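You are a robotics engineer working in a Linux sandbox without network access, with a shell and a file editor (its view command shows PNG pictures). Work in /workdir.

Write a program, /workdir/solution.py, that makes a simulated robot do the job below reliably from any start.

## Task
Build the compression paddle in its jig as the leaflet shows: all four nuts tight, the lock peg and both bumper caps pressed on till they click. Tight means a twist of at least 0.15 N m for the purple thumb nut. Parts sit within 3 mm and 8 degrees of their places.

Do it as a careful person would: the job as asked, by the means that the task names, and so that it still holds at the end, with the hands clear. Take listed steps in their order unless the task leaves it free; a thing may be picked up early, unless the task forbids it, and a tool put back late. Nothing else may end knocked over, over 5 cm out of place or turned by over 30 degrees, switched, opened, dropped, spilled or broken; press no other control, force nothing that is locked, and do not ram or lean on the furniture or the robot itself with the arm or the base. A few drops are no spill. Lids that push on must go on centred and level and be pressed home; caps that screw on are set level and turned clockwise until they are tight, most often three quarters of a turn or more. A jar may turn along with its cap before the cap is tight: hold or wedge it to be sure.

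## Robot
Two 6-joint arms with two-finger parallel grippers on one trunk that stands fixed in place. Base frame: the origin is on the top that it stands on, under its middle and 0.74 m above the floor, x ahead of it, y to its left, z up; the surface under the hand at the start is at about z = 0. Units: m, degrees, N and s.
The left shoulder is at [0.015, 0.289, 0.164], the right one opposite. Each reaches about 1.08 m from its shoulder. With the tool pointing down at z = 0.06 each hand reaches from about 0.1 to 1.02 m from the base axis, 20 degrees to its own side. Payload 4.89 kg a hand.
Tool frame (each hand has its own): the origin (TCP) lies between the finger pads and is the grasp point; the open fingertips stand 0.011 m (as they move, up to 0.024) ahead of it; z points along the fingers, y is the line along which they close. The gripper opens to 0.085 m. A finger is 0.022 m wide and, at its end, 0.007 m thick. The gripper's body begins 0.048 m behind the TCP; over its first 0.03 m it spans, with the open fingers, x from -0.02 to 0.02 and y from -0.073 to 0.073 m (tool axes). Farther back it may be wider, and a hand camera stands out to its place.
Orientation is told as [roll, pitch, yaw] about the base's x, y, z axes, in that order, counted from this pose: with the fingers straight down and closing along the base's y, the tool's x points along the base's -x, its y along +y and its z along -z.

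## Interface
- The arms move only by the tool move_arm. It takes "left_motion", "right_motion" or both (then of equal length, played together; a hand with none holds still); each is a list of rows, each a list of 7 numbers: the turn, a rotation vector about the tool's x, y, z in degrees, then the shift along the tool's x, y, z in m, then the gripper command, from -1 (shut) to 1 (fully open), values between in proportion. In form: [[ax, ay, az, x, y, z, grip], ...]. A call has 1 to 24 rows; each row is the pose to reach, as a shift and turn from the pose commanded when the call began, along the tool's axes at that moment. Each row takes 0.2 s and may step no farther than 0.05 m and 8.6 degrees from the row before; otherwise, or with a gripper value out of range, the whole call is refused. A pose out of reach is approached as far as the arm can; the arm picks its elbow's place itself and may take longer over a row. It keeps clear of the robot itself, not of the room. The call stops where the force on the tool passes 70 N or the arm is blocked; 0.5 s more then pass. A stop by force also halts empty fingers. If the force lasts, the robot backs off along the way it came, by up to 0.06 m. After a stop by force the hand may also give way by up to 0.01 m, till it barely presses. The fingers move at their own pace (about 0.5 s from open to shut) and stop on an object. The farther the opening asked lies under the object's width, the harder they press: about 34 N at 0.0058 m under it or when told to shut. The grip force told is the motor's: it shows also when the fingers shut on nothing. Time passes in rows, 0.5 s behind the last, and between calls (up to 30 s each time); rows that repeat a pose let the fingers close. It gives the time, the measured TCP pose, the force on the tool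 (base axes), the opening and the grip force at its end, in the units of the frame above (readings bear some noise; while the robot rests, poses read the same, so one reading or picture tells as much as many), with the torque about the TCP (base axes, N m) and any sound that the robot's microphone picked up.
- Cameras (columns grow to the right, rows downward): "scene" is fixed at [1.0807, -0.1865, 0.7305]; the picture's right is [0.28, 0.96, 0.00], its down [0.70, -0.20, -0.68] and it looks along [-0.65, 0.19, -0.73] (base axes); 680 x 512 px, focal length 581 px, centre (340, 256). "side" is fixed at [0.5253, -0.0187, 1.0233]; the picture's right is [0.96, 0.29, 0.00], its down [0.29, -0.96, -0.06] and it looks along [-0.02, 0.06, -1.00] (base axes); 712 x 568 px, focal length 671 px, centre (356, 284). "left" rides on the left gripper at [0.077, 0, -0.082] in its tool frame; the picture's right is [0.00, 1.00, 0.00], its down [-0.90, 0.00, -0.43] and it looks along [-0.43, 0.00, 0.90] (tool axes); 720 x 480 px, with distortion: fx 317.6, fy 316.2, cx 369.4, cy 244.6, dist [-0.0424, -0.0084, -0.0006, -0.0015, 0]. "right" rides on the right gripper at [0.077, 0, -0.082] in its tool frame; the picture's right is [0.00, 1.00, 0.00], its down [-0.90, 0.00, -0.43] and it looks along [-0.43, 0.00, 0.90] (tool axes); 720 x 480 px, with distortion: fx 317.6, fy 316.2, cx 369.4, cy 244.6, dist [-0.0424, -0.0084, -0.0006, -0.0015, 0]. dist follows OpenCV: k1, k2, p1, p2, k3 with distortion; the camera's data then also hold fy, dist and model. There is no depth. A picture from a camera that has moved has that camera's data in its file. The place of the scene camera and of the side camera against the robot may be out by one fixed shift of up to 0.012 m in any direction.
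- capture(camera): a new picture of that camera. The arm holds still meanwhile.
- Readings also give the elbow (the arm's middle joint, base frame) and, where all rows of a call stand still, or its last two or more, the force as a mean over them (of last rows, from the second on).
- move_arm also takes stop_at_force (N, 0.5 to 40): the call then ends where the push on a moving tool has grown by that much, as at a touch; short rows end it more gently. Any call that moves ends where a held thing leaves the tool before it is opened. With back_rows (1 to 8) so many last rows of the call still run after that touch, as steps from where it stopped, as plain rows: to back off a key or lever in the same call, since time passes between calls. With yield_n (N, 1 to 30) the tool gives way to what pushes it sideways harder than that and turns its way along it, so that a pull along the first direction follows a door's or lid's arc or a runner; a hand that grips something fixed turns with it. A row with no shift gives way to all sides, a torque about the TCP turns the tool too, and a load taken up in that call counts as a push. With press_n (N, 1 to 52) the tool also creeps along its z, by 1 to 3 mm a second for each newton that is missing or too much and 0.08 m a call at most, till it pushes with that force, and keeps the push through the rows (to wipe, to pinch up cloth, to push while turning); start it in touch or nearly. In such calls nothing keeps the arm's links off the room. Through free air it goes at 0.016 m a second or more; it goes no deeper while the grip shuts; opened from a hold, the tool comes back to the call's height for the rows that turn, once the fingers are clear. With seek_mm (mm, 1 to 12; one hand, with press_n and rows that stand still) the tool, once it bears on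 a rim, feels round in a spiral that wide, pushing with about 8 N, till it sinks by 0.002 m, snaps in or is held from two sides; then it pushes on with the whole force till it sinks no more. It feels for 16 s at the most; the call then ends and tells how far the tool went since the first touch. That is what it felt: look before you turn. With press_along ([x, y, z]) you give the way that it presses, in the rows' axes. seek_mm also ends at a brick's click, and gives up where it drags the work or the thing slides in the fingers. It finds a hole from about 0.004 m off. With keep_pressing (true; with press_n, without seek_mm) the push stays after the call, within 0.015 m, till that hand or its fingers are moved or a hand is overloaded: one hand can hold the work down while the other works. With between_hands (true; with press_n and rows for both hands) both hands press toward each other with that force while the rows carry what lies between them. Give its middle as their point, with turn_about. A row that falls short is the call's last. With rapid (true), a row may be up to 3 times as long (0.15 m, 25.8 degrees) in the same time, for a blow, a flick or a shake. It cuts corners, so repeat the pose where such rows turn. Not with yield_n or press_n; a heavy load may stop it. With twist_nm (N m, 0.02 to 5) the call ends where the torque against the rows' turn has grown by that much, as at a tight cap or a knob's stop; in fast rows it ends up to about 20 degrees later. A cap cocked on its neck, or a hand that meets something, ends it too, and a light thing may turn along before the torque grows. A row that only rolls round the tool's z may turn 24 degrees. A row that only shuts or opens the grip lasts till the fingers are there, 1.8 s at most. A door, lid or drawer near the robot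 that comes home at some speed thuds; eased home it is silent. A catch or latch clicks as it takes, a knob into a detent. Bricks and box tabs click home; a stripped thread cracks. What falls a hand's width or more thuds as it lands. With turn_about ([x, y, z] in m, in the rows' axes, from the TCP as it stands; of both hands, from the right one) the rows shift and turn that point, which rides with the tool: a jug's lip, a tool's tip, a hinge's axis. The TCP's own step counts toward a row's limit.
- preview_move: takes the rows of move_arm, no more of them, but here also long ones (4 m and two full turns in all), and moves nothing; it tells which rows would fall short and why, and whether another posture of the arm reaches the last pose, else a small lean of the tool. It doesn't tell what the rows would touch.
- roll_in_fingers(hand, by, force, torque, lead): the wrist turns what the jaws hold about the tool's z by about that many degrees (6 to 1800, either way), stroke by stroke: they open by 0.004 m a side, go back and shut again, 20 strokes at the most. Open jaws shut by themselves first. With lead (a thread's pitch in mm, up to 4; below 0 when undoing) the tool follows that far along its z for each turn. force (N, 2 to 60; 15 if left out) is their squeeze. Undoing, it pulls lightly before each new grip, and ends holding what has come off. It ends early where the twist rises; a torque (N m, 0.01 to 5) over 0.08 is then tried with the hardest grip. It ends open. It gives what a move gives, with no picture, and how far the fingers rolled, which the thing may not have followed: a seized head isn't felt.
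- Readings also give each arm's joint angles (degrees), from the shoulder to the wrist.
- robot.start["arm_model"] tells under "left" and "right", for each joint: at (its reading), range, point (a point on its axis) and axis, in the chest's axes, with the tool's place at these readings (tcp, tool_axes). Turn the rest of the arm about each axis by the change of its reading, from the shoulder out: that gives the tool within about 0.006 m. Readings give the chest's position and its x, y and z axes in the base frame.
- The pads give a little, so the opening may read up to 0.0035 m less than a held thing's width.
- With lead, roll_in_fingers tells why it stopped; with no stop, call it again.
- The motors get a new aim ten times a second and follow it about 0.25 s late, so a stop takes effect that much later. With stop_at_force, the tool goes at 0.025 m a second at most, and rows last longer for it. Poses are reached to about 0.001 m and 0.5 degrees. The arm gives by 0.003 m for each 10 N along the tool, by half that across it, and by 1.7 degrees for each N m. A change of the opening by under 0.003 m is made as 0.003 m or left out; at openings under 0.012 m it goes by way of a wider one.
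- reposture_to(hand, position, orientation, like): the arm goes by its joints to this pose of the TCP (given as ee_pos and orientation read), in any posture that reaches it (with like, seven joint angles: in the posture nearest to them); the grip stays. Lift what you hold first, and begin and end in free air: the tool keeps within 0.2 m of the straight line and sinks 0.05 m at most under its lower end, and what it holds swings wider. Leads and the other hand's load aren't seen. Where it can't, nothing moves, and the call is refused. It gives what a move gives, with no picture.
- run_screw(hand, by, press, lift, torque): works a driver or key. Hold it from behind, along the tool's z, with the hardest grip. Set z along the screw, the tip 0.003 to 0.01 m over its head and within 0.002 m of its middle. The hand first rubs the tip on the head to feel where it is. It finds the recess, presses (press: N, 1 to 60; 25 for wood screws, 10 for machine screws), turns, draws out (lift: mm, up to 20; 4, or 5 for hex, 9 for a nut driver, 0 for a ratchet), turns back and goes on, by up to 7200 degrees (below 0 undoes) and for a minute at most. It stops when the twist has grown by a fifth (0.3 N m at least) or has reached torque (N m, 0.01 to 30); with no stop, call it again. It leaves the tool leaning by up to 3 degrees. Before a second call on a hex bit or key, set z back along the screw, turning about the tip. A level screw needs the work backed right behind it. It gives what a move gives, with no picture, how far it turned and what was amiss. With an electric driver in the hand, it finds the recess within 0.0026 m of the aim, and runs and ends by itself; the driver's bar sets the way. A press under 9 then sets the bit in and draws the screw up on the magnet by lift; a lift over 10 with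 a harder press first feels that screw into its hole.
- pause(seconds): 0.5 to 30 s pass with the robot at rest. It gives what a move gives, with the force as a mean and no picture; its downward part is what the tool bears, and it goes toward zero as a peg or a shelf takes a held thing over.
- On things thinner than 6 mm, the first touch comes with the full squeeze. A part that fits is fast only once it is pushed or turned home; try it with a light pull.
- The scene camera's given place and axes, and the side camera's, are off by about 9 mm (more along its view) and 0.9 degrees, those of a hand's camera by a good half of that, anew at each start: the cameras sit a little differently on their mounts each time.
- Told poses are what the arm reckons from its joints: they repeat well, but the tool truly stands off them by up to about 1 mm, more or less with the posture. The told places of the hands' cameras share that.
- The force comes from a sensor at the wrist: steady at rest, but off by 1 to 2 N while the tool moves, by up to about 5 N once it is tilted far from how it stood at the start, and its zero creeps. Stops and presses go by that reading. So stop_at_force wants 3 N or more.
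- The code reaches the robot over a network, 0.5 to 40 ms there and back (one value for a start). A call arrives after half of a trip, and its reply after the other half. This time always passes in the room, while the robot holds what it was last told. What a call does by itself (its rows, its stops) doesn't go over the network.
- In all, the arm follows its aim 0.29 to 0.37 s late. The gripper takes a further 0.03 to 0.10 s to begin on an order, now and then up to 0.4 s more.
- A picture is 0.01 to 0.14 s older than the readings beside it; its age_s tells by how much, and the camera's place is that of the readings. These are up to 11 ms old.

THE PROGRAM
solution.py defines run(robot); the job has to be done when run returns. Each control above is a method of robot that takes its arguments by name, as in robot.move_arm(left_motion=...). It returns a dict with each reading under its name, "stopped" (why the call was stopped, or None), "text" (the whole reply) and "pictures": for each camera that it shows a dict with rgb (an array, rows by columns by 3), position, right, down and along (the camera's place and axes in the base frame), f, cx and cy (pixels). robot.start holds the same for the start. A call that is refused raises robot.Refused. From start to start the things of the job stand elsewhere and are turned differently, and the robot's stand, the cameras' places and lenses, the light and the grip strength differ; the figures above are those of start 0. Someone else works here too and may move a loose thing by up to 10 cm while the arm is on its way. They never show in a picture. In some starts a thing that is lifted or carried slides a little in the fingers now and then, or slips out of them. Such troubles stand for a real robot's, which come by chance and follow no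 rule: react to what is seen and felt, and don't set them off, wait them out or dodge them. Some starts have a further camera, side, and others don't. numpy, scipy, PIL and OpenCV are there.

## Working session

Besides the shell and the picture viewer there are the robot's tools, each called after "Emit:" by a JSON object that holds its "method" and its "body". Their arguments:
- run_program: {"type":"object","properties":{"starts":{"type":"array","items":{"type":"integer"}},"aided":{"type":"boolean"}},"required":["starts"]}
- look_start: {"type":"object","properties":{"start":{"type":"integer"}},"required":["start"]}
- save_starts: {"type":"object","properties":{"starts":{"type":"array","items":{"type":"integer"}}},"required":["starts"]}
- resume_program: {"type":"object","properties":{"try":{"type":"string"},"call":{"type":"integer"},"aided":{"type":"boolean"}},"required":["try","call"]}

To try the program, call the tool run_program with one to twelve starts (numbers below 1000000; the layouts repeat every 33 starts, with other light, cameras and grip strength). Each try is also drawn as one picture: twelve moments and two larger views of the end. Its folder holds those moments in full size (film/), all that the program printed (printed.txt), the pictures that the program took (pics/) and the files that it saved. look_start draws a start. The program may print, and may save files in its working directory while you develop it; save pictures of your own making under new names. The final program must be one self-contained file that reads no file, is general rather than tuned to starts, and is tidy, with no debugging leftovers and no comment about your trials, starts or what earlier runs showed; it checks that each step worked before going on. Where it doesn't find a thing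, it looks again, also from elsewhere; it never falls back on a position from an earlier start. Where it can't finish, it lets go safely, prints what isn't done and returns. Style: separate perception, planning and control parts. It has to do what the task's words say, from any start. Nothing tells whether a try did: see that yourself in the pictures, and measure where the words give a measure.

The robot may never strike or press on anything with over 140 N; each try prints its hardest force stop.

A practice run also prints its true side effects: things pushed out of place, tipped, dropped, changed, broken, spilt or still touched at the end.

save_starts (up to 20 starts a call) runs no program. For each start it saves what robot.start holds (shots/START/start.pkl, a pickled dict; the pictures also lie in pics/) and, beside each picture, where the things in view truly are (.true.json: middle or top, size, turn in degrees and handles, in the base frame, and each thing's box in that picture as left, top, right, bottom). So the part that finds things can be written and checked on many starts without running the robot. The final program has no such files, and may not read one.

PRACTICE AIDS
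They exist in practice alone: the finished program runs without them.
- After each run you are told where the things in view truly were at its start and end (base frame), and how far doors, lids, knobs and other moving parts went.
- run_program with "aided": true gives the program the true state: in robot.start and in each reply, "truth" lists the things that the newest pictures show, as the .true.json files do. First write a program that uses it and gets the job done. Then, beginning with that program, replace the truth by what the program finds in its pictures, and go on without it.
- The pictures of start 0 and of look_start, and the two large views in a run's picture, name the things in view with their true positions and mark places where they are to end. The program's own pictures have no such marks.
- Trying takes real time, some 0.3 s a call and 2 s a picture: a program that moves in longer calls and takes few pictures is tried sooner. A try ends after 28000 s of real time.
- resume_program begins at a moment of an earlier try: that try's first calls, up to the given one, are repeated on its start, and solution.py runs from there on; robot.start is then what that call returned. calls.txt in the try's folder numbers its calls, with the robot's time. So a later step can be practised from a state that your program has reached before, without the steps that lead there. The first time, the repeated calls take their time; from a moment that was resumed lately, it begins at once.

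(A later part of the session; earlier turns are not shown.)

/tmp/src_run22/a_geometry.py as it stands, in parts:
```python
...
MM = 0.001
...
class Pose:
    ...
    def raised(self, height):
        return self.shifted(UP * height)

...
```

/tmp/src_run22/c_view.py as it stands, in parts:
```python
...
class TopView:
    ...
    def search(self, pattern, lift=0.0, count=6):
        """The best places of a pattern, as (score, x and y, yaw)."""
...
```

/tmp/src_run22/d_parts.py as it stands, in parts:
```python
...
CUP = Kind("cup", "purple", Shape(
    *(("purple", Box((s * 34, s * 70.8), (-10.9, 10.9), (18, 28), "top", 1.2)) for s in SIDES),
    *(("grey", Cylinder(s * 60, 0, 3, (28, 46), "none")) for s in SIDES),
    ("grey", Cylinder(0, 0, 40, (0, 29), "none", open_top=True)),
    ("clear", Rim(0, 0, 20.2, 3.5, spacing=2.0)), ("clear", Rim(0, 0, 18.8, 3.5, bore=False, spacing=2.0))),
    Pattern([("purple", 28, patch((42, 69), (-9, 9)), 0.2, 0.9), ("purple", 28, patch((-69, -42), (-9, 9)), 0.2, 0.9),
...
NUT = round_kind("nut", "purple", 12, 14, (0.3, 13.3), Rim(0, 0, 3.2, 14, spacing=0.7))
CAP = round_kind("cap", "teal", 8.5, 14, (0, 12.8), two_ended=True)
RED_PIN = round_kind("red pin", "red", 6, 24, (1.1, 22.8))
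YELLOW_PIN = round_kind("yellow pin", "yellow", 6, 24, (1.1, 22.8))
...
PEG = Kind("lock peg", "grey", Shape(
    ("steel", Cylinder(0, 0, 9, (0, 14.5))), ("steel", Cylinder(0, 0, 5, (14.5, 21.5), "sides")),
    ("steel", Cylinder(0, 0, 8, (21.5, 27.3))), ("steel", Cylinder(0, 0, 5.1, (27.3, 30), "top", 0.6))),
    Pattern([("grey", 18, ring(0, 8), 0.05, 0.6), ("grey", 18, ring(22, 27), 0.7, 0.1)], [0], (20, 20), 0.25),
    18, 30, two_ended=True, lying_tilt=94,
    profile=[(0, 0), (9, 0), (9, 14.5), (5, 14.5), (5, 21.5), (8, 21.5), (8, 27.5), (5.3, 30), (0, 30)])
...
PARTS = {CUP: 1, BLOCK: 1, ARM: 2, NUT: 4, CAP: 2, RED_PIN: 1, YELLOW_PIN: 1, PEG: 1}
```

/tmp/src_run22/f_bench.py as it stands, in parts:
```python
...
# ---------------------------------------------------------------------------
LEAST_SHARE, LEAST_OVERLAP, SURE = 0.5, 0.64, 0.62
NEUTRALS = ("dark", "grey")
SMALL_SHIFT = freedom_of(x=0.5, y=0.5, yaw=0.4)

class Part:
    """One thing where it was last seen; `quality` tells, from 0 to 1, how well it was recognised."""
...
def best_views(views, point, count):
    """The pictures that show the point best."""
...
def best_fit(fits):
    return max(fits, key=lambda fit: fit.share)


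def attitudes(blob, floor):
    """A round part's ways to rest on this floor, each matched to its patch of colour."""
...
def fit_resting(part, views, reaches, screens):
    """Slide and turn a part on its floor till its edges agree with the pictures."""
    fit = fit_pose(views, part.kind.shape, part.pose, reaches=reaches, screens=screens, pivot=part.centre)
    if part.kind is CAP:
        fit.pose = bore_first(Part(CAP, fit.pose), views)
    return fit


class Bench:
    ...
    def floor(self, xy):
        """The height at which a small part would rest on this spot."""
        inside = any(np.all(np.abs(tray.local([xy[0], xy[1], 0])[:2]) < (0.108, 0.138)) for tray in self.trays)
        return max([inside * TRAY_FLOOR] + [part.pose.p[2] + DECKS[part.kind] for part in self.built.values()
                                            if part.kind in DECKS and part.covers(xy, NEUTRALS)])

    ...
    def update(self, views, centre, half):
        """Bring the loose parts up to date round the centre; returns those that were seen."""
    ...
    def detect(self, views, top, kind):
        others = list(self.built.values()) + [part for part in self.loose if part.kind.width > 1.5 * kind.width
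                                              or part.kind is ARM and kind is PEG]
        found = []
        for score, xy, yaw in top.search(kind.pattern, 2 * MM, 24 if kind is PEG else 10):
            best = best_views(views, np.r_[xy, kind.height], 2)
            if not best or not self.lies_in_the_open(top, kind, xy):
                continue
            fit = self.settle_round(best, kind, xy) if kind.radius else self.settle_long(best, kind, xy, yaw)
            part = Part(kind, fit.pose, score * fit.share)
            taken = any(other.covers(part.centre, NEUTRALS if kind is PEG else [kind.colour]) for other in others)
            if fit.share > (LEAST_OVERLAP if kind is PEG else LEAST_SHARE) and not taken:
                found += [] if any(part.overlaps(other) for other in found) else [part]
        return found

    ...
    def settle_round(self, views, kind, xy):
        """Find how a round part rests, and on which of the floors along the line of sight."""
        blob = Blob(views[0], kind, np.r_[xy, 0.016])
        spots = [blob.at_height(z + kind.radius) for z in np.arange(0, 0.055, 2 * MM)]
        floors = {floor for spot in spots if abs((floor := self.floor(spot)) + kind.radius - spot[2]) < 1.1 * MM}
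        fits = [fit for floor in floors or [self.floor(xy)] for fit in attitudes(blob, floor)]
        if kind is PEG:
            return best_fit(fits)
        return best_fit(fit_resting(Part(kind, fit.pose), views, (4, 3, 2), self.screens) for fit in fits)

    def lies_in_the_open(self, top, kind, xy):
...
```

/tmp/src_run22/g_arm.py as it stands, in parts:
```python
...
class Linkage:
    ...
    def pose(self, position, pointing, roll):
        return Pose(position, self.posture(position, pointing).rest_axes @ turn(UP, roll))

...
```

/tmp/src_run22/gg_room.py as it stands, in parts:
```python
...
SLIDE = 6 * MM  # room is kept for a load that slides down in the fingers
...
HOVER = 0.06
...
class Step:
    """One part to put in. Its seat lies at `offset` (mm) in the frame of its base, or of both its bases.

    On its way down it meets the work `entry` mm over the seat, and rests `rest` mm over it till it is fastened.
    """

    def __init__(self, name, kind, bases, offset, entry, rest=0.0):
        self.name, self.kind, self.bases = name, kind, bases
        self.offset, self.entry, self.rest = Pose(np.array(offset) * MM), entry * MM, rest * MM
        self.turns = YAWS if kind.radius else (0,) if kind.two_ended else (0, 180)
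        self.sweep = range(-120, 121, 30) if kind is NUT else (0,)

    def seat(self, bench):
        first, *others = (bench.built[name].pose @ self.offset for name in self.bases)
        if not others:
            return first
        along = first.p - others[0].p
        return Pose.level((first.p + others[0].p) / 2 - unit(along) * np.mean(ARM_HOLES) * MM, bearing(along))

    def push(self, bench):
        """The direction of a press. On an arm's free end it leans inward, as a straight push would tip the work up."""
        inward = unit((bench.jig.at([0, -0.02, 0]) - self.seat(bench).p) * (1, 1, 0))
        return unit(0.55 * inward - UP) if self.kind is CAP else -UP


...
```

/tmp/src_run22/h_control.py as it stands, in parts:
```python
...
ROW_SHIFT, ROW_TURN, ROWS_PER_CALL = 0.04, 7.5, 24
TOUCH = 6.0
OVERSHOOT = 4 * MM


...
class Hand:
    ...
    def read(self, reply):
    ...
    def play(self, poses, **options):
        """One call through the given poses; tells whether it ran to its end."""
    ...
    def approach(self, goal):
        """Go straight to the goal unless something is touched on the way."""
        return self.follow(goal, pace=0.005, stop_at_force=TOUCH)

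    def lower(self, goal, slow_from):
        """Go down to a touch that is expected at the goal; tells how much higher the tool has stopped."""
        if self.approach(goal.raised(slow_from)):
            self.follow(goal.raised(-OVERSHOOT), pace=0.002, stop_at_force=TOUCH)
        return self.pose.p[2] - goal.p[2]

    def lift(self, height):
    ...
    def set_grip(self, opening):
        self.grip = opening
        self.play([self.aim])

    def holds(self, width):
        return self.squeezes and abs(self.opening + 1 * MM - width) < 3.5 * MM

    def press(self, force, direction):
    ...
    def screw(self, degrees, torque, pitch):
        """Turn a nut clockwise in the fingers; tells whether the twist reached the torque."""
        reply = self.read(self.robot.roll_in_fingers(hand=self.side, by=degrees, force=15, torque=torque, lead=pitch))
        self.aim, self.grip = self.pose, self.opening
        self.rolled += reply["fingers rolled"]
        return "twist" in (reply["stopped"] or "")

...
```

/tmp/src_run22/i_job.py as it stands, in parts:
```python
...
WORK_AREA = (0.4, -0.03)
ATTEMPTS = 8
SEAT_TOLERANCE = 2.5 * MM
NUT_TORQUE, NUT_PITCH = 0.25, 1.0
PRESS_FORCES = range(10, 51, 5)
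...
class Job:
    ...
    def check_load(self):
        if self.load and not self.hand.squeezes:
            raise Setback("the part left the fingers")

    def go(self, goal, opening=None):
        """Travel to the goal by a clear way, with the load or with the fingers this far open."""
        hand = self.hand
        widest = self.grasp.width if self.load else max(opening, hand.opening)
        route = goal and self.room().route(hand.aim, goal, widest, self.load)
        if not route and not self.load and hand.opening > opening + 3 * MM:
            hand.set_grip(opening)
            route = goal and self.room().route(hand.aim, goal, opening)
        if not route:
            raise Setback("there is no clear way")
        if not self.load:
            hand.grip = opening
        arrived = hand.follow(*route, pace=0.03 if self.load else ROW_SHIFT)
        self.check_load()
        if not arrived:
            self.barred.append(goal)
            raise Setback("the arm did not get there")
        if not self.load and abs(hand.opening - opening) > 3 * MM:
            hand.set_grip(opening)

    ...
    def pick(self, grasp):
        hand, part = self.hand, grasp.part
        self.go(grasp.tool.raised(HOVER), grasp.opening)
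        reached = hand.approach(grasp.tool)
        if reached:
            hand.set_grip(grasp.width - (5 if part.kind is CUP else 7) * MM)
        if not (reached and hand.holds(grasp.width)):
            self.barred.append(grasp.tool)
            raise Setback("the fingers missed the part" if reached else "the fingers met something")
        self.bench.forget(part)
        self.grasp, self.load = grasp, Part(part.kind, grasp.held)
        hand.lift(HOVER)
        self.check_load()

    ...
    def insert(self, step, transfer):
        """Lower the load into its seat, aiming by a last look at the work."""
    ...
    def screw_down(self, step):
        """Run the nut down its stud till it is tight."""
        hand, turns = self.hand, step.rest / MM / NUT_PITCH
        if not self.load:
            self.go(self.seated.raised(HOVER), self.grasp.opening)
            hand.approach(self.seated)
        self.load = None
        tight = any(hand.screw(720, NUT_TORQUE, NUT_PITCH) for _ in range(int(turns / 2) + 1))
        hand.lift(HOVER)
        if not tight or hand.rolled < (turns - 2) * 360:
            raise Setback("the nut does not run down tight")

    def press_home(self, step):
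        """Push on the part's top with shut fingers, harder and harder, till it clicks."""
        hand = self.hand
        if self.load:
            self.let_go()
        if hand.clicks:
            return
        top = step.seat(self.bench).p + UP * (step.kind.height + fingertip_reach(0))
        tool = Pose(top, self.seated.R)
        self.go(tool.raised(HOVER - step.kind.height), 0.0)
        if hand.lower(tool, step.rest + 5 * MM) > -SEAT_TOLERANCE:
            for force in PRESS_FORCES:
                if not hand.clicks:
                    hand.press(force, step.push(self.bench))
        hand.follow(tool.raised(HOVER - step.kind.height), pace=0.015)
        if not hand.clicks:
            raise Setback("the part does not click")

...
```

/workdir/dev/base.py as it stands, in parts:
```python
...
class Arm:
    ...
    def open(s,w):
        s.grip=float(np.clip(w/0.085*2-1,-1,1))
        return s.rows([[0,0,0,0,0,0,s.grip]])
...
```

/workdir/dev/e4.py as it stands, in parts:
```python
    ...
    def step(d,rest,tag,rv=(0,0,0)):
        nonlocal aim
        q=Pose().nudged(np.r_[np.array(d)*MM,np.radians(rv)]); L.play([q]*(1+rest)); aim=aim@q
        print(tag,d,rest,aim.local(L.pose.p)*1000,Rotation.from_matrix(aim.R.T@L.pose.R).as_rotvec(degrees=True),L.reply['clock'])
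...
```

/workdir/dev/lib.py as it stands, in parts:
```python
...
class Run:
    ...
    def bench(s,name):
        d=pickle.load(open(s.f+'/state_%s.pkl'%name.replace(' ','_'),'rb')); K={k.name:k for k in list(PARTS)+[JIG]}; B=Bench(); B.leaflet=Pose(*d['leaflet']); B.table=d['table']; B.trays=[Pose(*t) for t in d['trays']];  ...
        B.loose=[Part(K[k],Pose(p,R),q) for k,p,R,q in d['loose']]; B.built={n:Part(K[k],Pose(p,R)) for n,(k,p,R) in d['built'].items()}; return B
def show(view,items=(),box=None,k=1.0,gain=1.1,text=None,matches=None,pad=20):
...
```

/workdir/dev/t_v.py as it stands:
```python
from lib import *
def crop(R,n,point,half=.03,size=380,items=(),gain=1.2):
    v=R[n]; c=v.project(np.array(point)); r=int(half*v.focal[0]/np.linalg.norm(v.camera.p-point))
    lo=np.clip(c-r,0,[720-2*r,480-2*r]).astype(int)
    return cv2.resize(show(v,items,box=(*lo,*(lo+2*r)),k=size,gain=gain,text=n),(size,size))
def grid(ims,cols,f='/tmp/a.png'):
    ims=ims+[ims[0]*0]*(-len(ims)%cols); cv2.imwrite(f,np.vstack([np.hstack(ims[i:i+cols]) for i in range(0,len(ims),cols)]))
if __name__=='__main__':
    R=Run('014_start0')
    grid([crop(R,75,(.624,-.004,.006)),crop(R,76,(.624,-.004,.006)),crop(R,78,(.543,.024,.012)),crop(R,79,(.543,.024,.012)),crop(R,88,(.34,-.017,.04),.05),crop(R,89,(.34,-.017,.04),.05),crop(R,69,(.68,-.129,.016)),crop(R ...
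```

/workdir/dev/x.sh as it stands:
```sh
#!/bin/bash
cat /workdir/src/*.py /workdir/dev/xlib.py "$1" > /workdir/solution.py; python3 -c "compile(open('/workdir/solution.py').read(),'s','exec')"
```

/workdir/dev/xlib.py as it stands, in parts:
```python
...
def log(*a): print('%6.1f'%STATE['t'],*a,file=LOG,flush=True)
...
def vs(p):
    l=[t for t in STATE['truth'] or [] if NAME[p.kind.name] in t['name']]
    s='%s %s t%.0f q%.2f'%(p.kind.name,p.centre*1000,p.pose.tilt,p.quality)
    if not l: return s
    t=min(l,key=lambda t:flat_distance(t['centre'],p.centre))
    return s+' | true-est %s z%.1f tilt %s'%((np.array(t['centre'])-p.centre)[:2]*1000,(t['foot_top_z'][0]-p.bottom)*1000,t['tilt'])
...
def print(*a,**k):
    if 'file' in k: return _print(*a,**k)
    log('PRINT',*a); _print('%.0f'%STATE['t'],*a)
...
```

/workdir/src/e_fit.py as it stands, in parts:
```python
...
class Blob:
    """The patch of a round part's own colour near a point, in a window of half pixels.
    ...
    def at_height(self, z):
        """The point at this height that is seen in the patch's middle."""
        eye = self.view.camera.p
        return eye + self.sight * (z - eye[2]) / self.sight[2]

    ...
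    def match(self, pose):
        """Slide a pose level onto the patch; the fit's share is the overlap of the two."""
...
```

```bash
cd /workdir
python3 - <<'EOF'
import re
def sub(f,a,b):
    s=open(f).read(); assert s.count(a)==1,(f,a,s.count(a)); open(f,'w').write(s.replace(a,b))
h='src/h_control.py'; j='src/i_job.py'; g='src/gg_room.py'
sub(h,'''TOUCH = 6.0
OVERSHOOT = 4 * MM
''','''TOUCH_FORCE, FEEL_FORCE = 6.0, 9.0
OVERSHOOT = 6 * MM
''')
sub(h,'pace=0.005, stop_at_force=TOUCH)','pace=0.005, stop_at_force=TOUCH_FORCE)')
sub(h,'''pace=0.002, stop_at_force=TOUCH)
        return self.pose.p[2] - goal.p[2]
''','''pace=0.002, stop_at_force=TOUCH_FORCE)
        return self.pose.p[2] - goal.p[2]

    def feel_in(self, goal):
        """Feel round on the rim that the load bears on till it sinks; tells how much higher than the goal it ends."""
        self.play([self.aim] * 2, press_n=FEEL_FORCE, seek_mm=2.5)
        self.aim = self.pose
        return self.pose.p[2] - goal.p[2]
''')
sub(h,'''    def holds(self, width):
        return self.squeezes and abs(self.opening + 1 * MM - width) < 3.5 * MM
''','''    def close_on(self, width, squeeze):
        """Close the fingers to less than the width; tells whether they then hold a thing that wide."""
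        for _ in range(2):
            self.set_grip(width - squeeze)
            if self.squeezes and abs(self.opening + 1 * MM - width) < 3.5 * MM:
                return True
        return False
''')
sub(j,'''        if reached:
            hand.set_grip(grasp.width - (5 if part.kind is CUP else 7) * MM)
        if not (reached and hand.holds(grasp.width)):
''','''        if not (reached and hand.close_on(grasp.width, (5 if part.kind is CUP else 7) * MM)):
''')
sub(j,'''            self.check_load()
            if abs(excess) < SEAT_TOLERANCE or hand.clicks:
''','''            if step.snug and hand.squeezes and step.leeway < excess < step.entry + SLIDE:
                excess = hand.feel_in(self.seated)
            self.check_load()
            if 1 * MM - OVERSHOOT < excess < step.leeway or hand.clicks:
''')
sub(j,'''        hand, turns = self.hand, step.rest / MM / NUT_PITCH
        if not self.load:
            self.go(self.seated.raised(HOVER), self.grasp.opening)
            hand.approach(self.seated)
        self.load = None
        tight = any(hand.screw(720, NUT_TORQUE, NUT_PITCH) for _ in range(int(turns / 2) + 1))
''','''        def round_the_nut():
            return self.seated.raised(-min(hand.rolled / 360, turns) * NUT_PITCH * MM)

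        hand, turns = self.hand, step.rest / MM / NUT_PITCH
        if not self.load:
            self.go(round_the_nut().raised(HOVER), self.grasp.opening)
            hand.approach(round_the_nut())
        self.load = None
        for _ in range(int(turns / 2) + 1):
            if tight := hand.screw(720, NUT_TORQUE, NUT_PITCH):
                break
            if abs(hand.pose.p[2] - round_the_nut().p[2]) > 1.5 * MM:
                hand.approach(hand.aim.at_height(round_the_nut().p[2]))
''')
sub(j,'''SEAT_TOLERANCE = 2.5 * MM
''','')
sub(j,'> -SEAT_TOLERANCE:','> -step.leeway:')
sub(g,'''    On its way down it meets the work `entry` mm over the seat, and rests `rest` mm over it till it is fastened.
    """
''','''    On its way down it meets the work `entry` mm over the seat, and rests `rest` mm over it till it is fastened. It is
    in if it stops within `leeway` of that; a nut is in at any touch of its stud, where the thread takes hold of it.
    A `snug` part may have to be felt in.
    """
''')
sub(g,'''        self.sweep = range(-120, 121, 30) if kind is NUT else (0,)
''','''        self.sweep = range(-120, 121, 30) if kind is NUT else (0,)
        self.leeway = (9 if kind is NUT else 2.5) * MM
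        self.snug = kind in (CAP, RED_PIN, YELLOW_PIN)
''')
EOF
grep -n "SEAT_TOL\|TOUCH\b\|\.holds(" src/*.py dev/xlib.py
sed -i 's/D\[kind.name,i\].append((o\[i\],max(o\[:i\]+o\[i+1:\]),e\[i\] if e else 0,max(e\[:i\]+e\[i+1:\]) if e else 0,run\[9:\]+.:%d.%n))/&/' dev/t_round.py
cat >> dev/t_round.py <<'EOF'
    print('     sum margin min %.2f'%(a[:,0]+a[:,2]-a[:,1]-a[:,3]).min(),'mean true min %.2f'%((a[:,0]+a[:,2])/2).min(), 'lowest margins',np.sort(a[:,0]+a[:,2]-a[:,1]-a[:,3])[:5])
EOF
cd dev; time python3 t_round.py 022 'cap|nut|red pin|yellow pin'
```

```text
dev/xlib.py:8:def brief(r): return ' '.join(l for l in r['text'].split('\n') if not l.startswith(('clock','left_','right_','chest','left joints','right joints'))).replace("the force on the tool changed by as much as was asked; the commanded pose now lies on the row's line, as far along as the tool got",'TOUCH')[:300]
('nut', 0) 133 overlap true min/med 0.65 0.84 wrong max 0.91 margin min -0.06 | edge min/med 0.6 0.77 wrong max 0.41 margin min 0.36
     [('0.86', '0.84', '0.6', '0.18', '11:51'), ('0.65', '0.64', '0.62', '0.24', '8:49'), ('0.85', '0.8', '0.65', '0.21', '17:52')]
     sum margin min 0.35 mean true min 0.64 lowest margins [0.35 0.36 0.36 0.37 0.37]
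('yellow pin', 0) 26 overlap true min/med 0.81 0.87 wrong max 0.7 margin min 0.17 | edge min/med 0.85 0.955 wrong max 0.51 margin min 0.41
     [('0.86', '0.65', '0.85', '0.44', '2:77'), ('0.81', '0.64', '0.85', '0.29', '3:57'), ('0.81', '0.64', '0.88', '0.36', '3:56')]
     sum margin min 0.62 mean true min 0.83 lowest margins [0.62 0.67 0.69 0.7  0.71]
('red pin', 0) 24 overlap true min/med 0.54 0.78 wrong max 0.63 margin min 0.12 | edge min/med 0.56 0.82 wrong max 0.46 margin min 0.38
     [('0.54', '0.42', '0.56', '0.18', '2:82'), ('0.61', '0.49', '0.6', '0.2', '16:66'), ('0.66', '0.53', '0.65', '0.21', '3:62')]
     sum margin min 0.50 mean true min 0.55 lowest margins [0.5  0.52 0.57 0.57 0.6 ]
('cap', 0) 123 overlap true min/med 0.74 0.96 wrong max 0.95 margin min -0.08 | edge min/med 0.48 0.9 wrong max 0.82 margin min -0.01
     [('0.75', '0.82', '0.48', '0.31', '19:80'), ('0.77', '0.83', '0.52', '0.31', '3:83'), ('0.79', '0.85', '0.53', '0.2', '3:78')]
     sum margin min 0.05 mean true min 0.61 lowest margins [0.05 0.1  0.15 0.16 0.16]
('yellow pin', 1) 2 overlap true min/med 0.93 0.935 wrong max 0.77 margin min 0.16 | edge min/med 0.77 0.8049999999999999 wrong max 0.55 margin min 0.29
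     [('0.94', '0.43', '0.77', '0.11', '12:69'), ('0.93', '0.77', '0.84', '0.55', '12:70')]
     sum margin min 0.45 mean true min 0.85 lowest margins [0.45 1.17]
real	0m16.642s
user	0m15.943s
sys	0m0.541s
```

```bash
cd /workdir/dev; cat > t_cap.py <<'EOF'
from t_v import *
import re
rows=[]
for f in sorted(glob.glob('/workdir/runs/%s_start*/log.txt'%sys.argv[1])):
    run=f.split('/')[-2]; R=Run(run)
    for l in open(f):
        if m:=re.search(r'STEP (.*) loose',l): step=m[1]; B=R.bench(step)
        if m:=re.search(r'look (\d+) (\S*)',l): n=int(m[1])
        if m:=re.search(r'recognised (?:NONE for )?(cap) \[(.*?)\].*true-est \[(.*?)\].*tilt (\d+)',l):
            c=np.array(m[2].split(),float)/1000
            v=R[n]; blob=Blob(v,CAP,np.r_[c[:2],.016]); fits=attitudes(blob,B.floor(c))
            e=[fit_resting(Part(CAP,x.pose),[v],(4,3,2),B.screens) for x in fits]
            s=[(2*a.share+b.share)/3 for a,b in zip(e,fits)]
            rows.append((s[0]-s[1],s,run,n,v,e))
rows.sort(key=lambda r:r[0]); print([round(r[0],2) for r in rows[:12]])
ims=[]
for d,s,run,n,v,e in rows[:5]:
    for k in (0,1): ims.append(show(v,[(CAP.shape,e[k].pose)],'auto',240,text='%s %.2f'%(run[9:],s[k])))
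ims=[cv2.resize(i,(220,220)) for i in ims]
cv2.imwrite('/tmp/a.png',np.vstack([np.hstack(ims[0::2]),np.hstack(ims[1::2])]))
EOF
python3 t_cap.py 022
```

```text
[np.float64(0.02), np.float64(0.08), np.float64(0.09), np.float64(0.09), np.float64(0.12), np.float64(0.12), np.float64(0.16), np.float64(0.18), np.float64(0.18), np.float64(0.19), np.float64(0.2), np.float64(0.2)]
```

View /tmp/a.png

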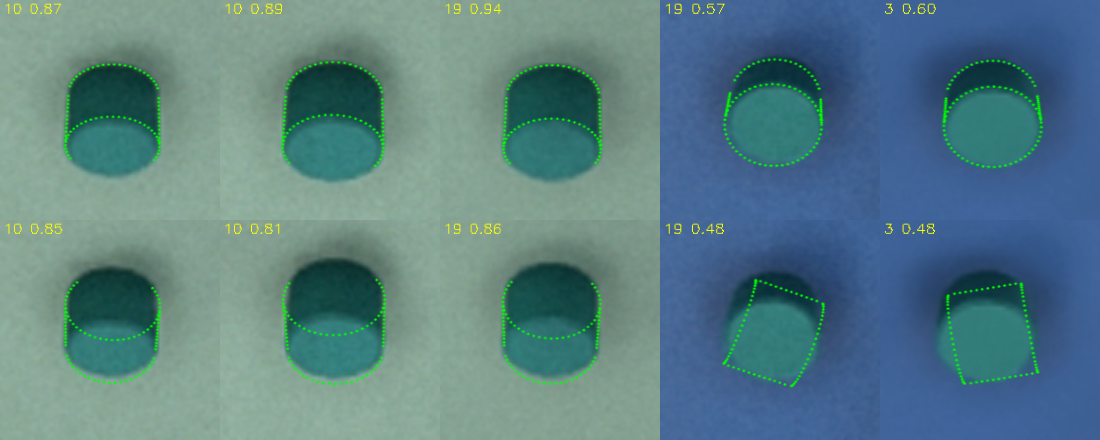

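```bash
cd /workdir; cat > /tmp/sub.py <<'EOF'
def sub(f,a,b):
    f='/workdir/src/'+f; s=open(f).read(); assert s.count(a)==1,(f,a,s.count(a)); open(f,'w').write(s.replace(a,b))
EOF
python3 - <<'EOF'
import sys; sys.path.insert(0,'/tmp')
from sub import sub
sub('f_bench.py','''        if kind is PEG:
            return best_fit(fits)
        return best_fit(fit_resting(Part(kind, fit.pose), views, (4, 3, 2), self.screens) for fit in fits)
''','''        for fit in fits if kind is not PEG else []:
            part = Part(kind, fit.pose)
            edges = fit_resting(part, views, (4, 3, 2), self.screens)
            fit.pose, fit.share = edges.pose, (2 * edges.share + fit.share) / 3 + UPRIGHT_BIAS * (part.upright - 0.5)
        return best_fit(fits)
''')
sub('f_bench.py','''LEAST_SHARE, LEAST_OVERLAP, SURE = 0.5, 0.64, 0.62
''','''LEAST_SHARE, LEAST_OVERLAP, SURE = 0.5, 0.64, 0.62
UPRIGHT_BIAS = 0.04  # from some sides a standing and a lying part look alike
''')
EOF
ls dev; cat dev/t_none.py | head -30
```

```text
base.py
cam.py
colstat.py
dims.pkl
dims.py
e1.py
e10.py
e11.py
e12.py
e13.py
e2.py
e3.py
e4.py
e5.py
e6.py
e7.py
e8.py
e9.py
lib.py
m.png
m2.png
mont.py
none.py
ortho.py
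reach.py
reach2.py
t1.py
t_cap.py
t_cup.py
t_cup2.py
t_det2.py
t_det3.py
t_detect.py
t_dims.py
t_none.py
t_park.py
t_peg.py
t_peg2.py
t_peg3.py
t_peg4.py
t_ph.py
t_plan.py
t_ring.py
t_round.py
t_stat.py
t_survey.py
t_trunk.py
t_trunk2.py
t_v.py
t_v2.py
t_v3.py
t_why.py
t_why2.py
t_why3.py
t_why4.py
tab.py
x.sh
xlib.py
from t_v import *
import re
ims=[]
for f in sorted(glob.glob('/workdir/runs/%s_start*/log.txt'%sys.argv[1])):
    run=f.split('/')[-2]; R=None
    for l in open(f):
        if m:=re.search(r'STEP (.*) loose',l): step=m[1]
        if m:=re.search(r'look (\d+) (\S*)',l): n=int(m[1]); who=m[2]
        if m:=re.search(r'NONE for (lock peg|cap|nut|red pin|yellow pin) \[(.*?)\]',l):
            R=R or Run(run); B=R.bench(step); v=R[n]; c=np.array(m[2].split(),float)/1000; kind={k.name:k for k in PARTS}[m[1]]
            B.loose=[p for p in B.loose if p.kind is not kind]
            top=TopView([v],c,.12,1.5*MM,B.screens); out=[]
            for score,xy,yaw in top.search(kind.pattern,2*MM,24):
                if flat_distance(xy,c)<.025:
                    best=best_views([v],np.r_[xy,kind.height],2); fit=B.settle_round([v],kind,xy)
                    out.append('score %.2f shown %s open %s share %.2f tilt %.0f'%(score,bool(best),B.lies_in_the_open(top,kind,xy),fit.share,fit.pose.tilt))
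            print(run,n,who,m[1],out); ims.append(crop(R,n,c,.04,300))
grid(ims,4)
```

```bash
cd /workdir/dev; cat > t_cnt.py <<'EOF'
from t_v import *
import collections
for f in sorted(glob.glob('/workdir/runs/%s_start*/log.txt'%sys.argv[1])):
    run=f.split('/')[-2]; R=Run(run); B=R.bench('cup'); old=collections.Counter(p.kind.name for p in B.loose); B.loose=[]
    views=[R[i] for i,s in enumerate(R.S) if s['who'].endswith('prepare/survey')]
    B.update(views,WORK_AREA,.44); new=collections.Counter(p.kind.name for p in B.loose)
    print(run,len(views),'old',{k.name:old[k.name]-n for k,n in PARTS.items() if old[k.name]!=n},'new',{k.name:new[k.name]-n for k,n in PARTS.items() if new[k.name]!=n},'lying',[p.kind.name for p in B.loose if not p.upright and p.kind is not PEG],'minq %.2f'%min(p.quality for p in B.loose if p.kind.radius and p.kind is not PEG))
EOF
time python3 t_cnt.py 022
```

```text
022_start10 5 old {} new {} lying [] minq 0.61
022_start11 5 old {} new {'nut': 1} lying [] minq 0.27
022_start12 5 old {} new {} lying [] minq 0.54
022_start14 5 old {} new {} lying [] minq 0.61
022_start15 5 old {} new {} lying [] minq 0.67
022_start16 5 old {} new {} lying [] minq 0.53
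022_start17 5 old {} new {} lying [] minq 0.57
022_start19 5 old {} new {} lying [] minq 0.55
022_start2 5 old {} new {} lying [] minq 0.50
022_start3 5 old {} new {} lying [] minq 0.61
022_start6 5 old {} new {} lying [] minq 0.52
022_start8 5 old {} new {} lying [] minq 0.53
real	2m46.840s
user	2m45.340s
sys	0m1.537s
```

```bash
cd /workdir/dev; cat > t_cnt2.py <<'EOF'
from t_v import *
R=Run('022_start11'); B=R.bench('cup'); B.loose=[]
views=[R[i] for i,s in enumerate(R.S) if s['who'].endswith('prepare/survey')]
B.update(views,WORK_AREA,.44)
for p in B.loose: print(p.kind.name,p.centre*1000,p.pose.tilt,round(p.quality,2))
p=min((p for p in B.loose if p.kind is NUT),key=lambda p:p.quality); vs=best_views(views,p.centre,2)
print(fit_resting(p,vs,(4,3,2),B.screens).share, Blob(vs[0],NUT,p.centre).match(p.pose).share)
cv2.imwrite('/tmp/a.png',np.hstack([cv2.resize(show(v,[(NUT.shape,p.pose)],'auto',400,pad=50),(400,400)) for v in vs]))
EOF
python3 t_cnt2.py
```

```text
cup [137.05 174.6   18.  ] 0.0 0.48
block [ 476.4  -270.15   18.  ] 0.0 0.6
side arm [ 557.07 -167.35   10.  ] 8.537736462515939e-07 0.91
side arm [ 516.27 -208.67   10.  ] 0.0 0.88
nut [194.69 276.61  11.  ] 8.537736462515939e-07 0.84
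nut [298.09 227.33  11.  ] 0.0 0.79
nut [283.03 139.33  11.  ] 0.0 0.77
nut [332.9  185.85  11.  ] 0.0 0.79
nut [-41.43 191.01   7.  ] 0.0 0.27
cap [ 748.38 -224.49    7.  ] 8.537736462515939e-07 0.81
cap [444.49 137.32   7.  ] 0.0 0.72
red pin [410.39 114.84  12.  ] 8.537736462515939e-07 0.4
yellow pin [507.96  79.25  12.  ] 0.0 0.69
lock peg [261.96 280.45  12.87] 94.0 0.9
0.3231292517006803 0.9965148031263864
```

View /tmp/a.png

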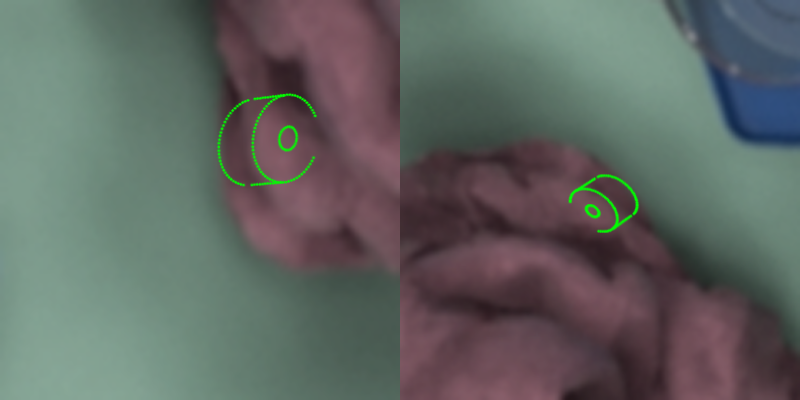

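```bash
cd /workdir; python3 - <<'EOF'
import sys; sys.path.insert(0,'/tmp')
from sub import sub
sub('f_bench.py','''        for fit in fits if kind is not PEG else []:
            part = Part(kind, fit.pose)
            edges = fit_resting(part, views, (4, 3, 2), self.screens)
            fit.pose, fit.share = edges.pose, (2 * edges.share + fit.share) / 3 + UPRIGHT_BIAS * (part.upright - 0.5)
        return best_fit(fits)
''','''        if kind is PEG:
            return best_fit(fits)
        by_edges = [fit_resting(Part(kind, fit.pose), views, (4, 3, 2), self.screens) for fit in fits]
        return by_edges[np.argmax([2 * edges.share + fit.share + UPRIGHT_BIAS * Part(kind, fit.pose).upright
                                   for edges, fit in zip(by_edges, fits)])]
''')
sub('f_bench.py','''LEAST_SHARE, LEAST_OVERLAP, SURE = 0.5, 0.64, 0.62
UPRIGHT_BIAS = 0.04  # from some sides a standing and a lying part look alike
''','''LEAST_SHARE, SURE = 0.5, 0.62
LEAST_SHARE_OF = {PEG: 0.64, CAP: 0.42, RED_PIN: 0.42}
UPRIGHT_BIAS = 0.12  # from some sides a standing and a lying part look alike
''')
sub('f_bench.py','''fit.share > (LEAST_OVERLAP if kind is PEG else LEAST_SHARE) and not taken''','''fit.share > LEAST_SHARE_OF.get(kind, LEAST_SHARE) and not taken''')
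EOF
grep -n LEAST_OVERLAP src/*.py; cd dev; python3 t_cnt.py 022; cd ..; dev/x.sh dev/none.py
```

```text
022_start10 5 old {} new {} lying [] minq 0.66
022_start11 5 old {} new {} lying [] minq 0.45
022_start12 5 old {} new {} lying [] minq 0.60
022_start14 5 old {} new {} lying [] minq 0.67
022_start15 5 old {} new {} lying [] minq 0.71
022_start16 5 old {} new {} lying [] minq 0.57
022_start17 5 old {} new {} lying [] minq 0.62
022_start19 5 old {} new {} lying [] minq 0.60
022_start2 5 old {} new {} lying [] minq 0.58
022_start3 5 old {} new {} lying [] minq 0.69
022_start6 5 old {} new {} lying [] minq 0.59
022_start8 5 old {} new {} lying [] minq 0.58
```

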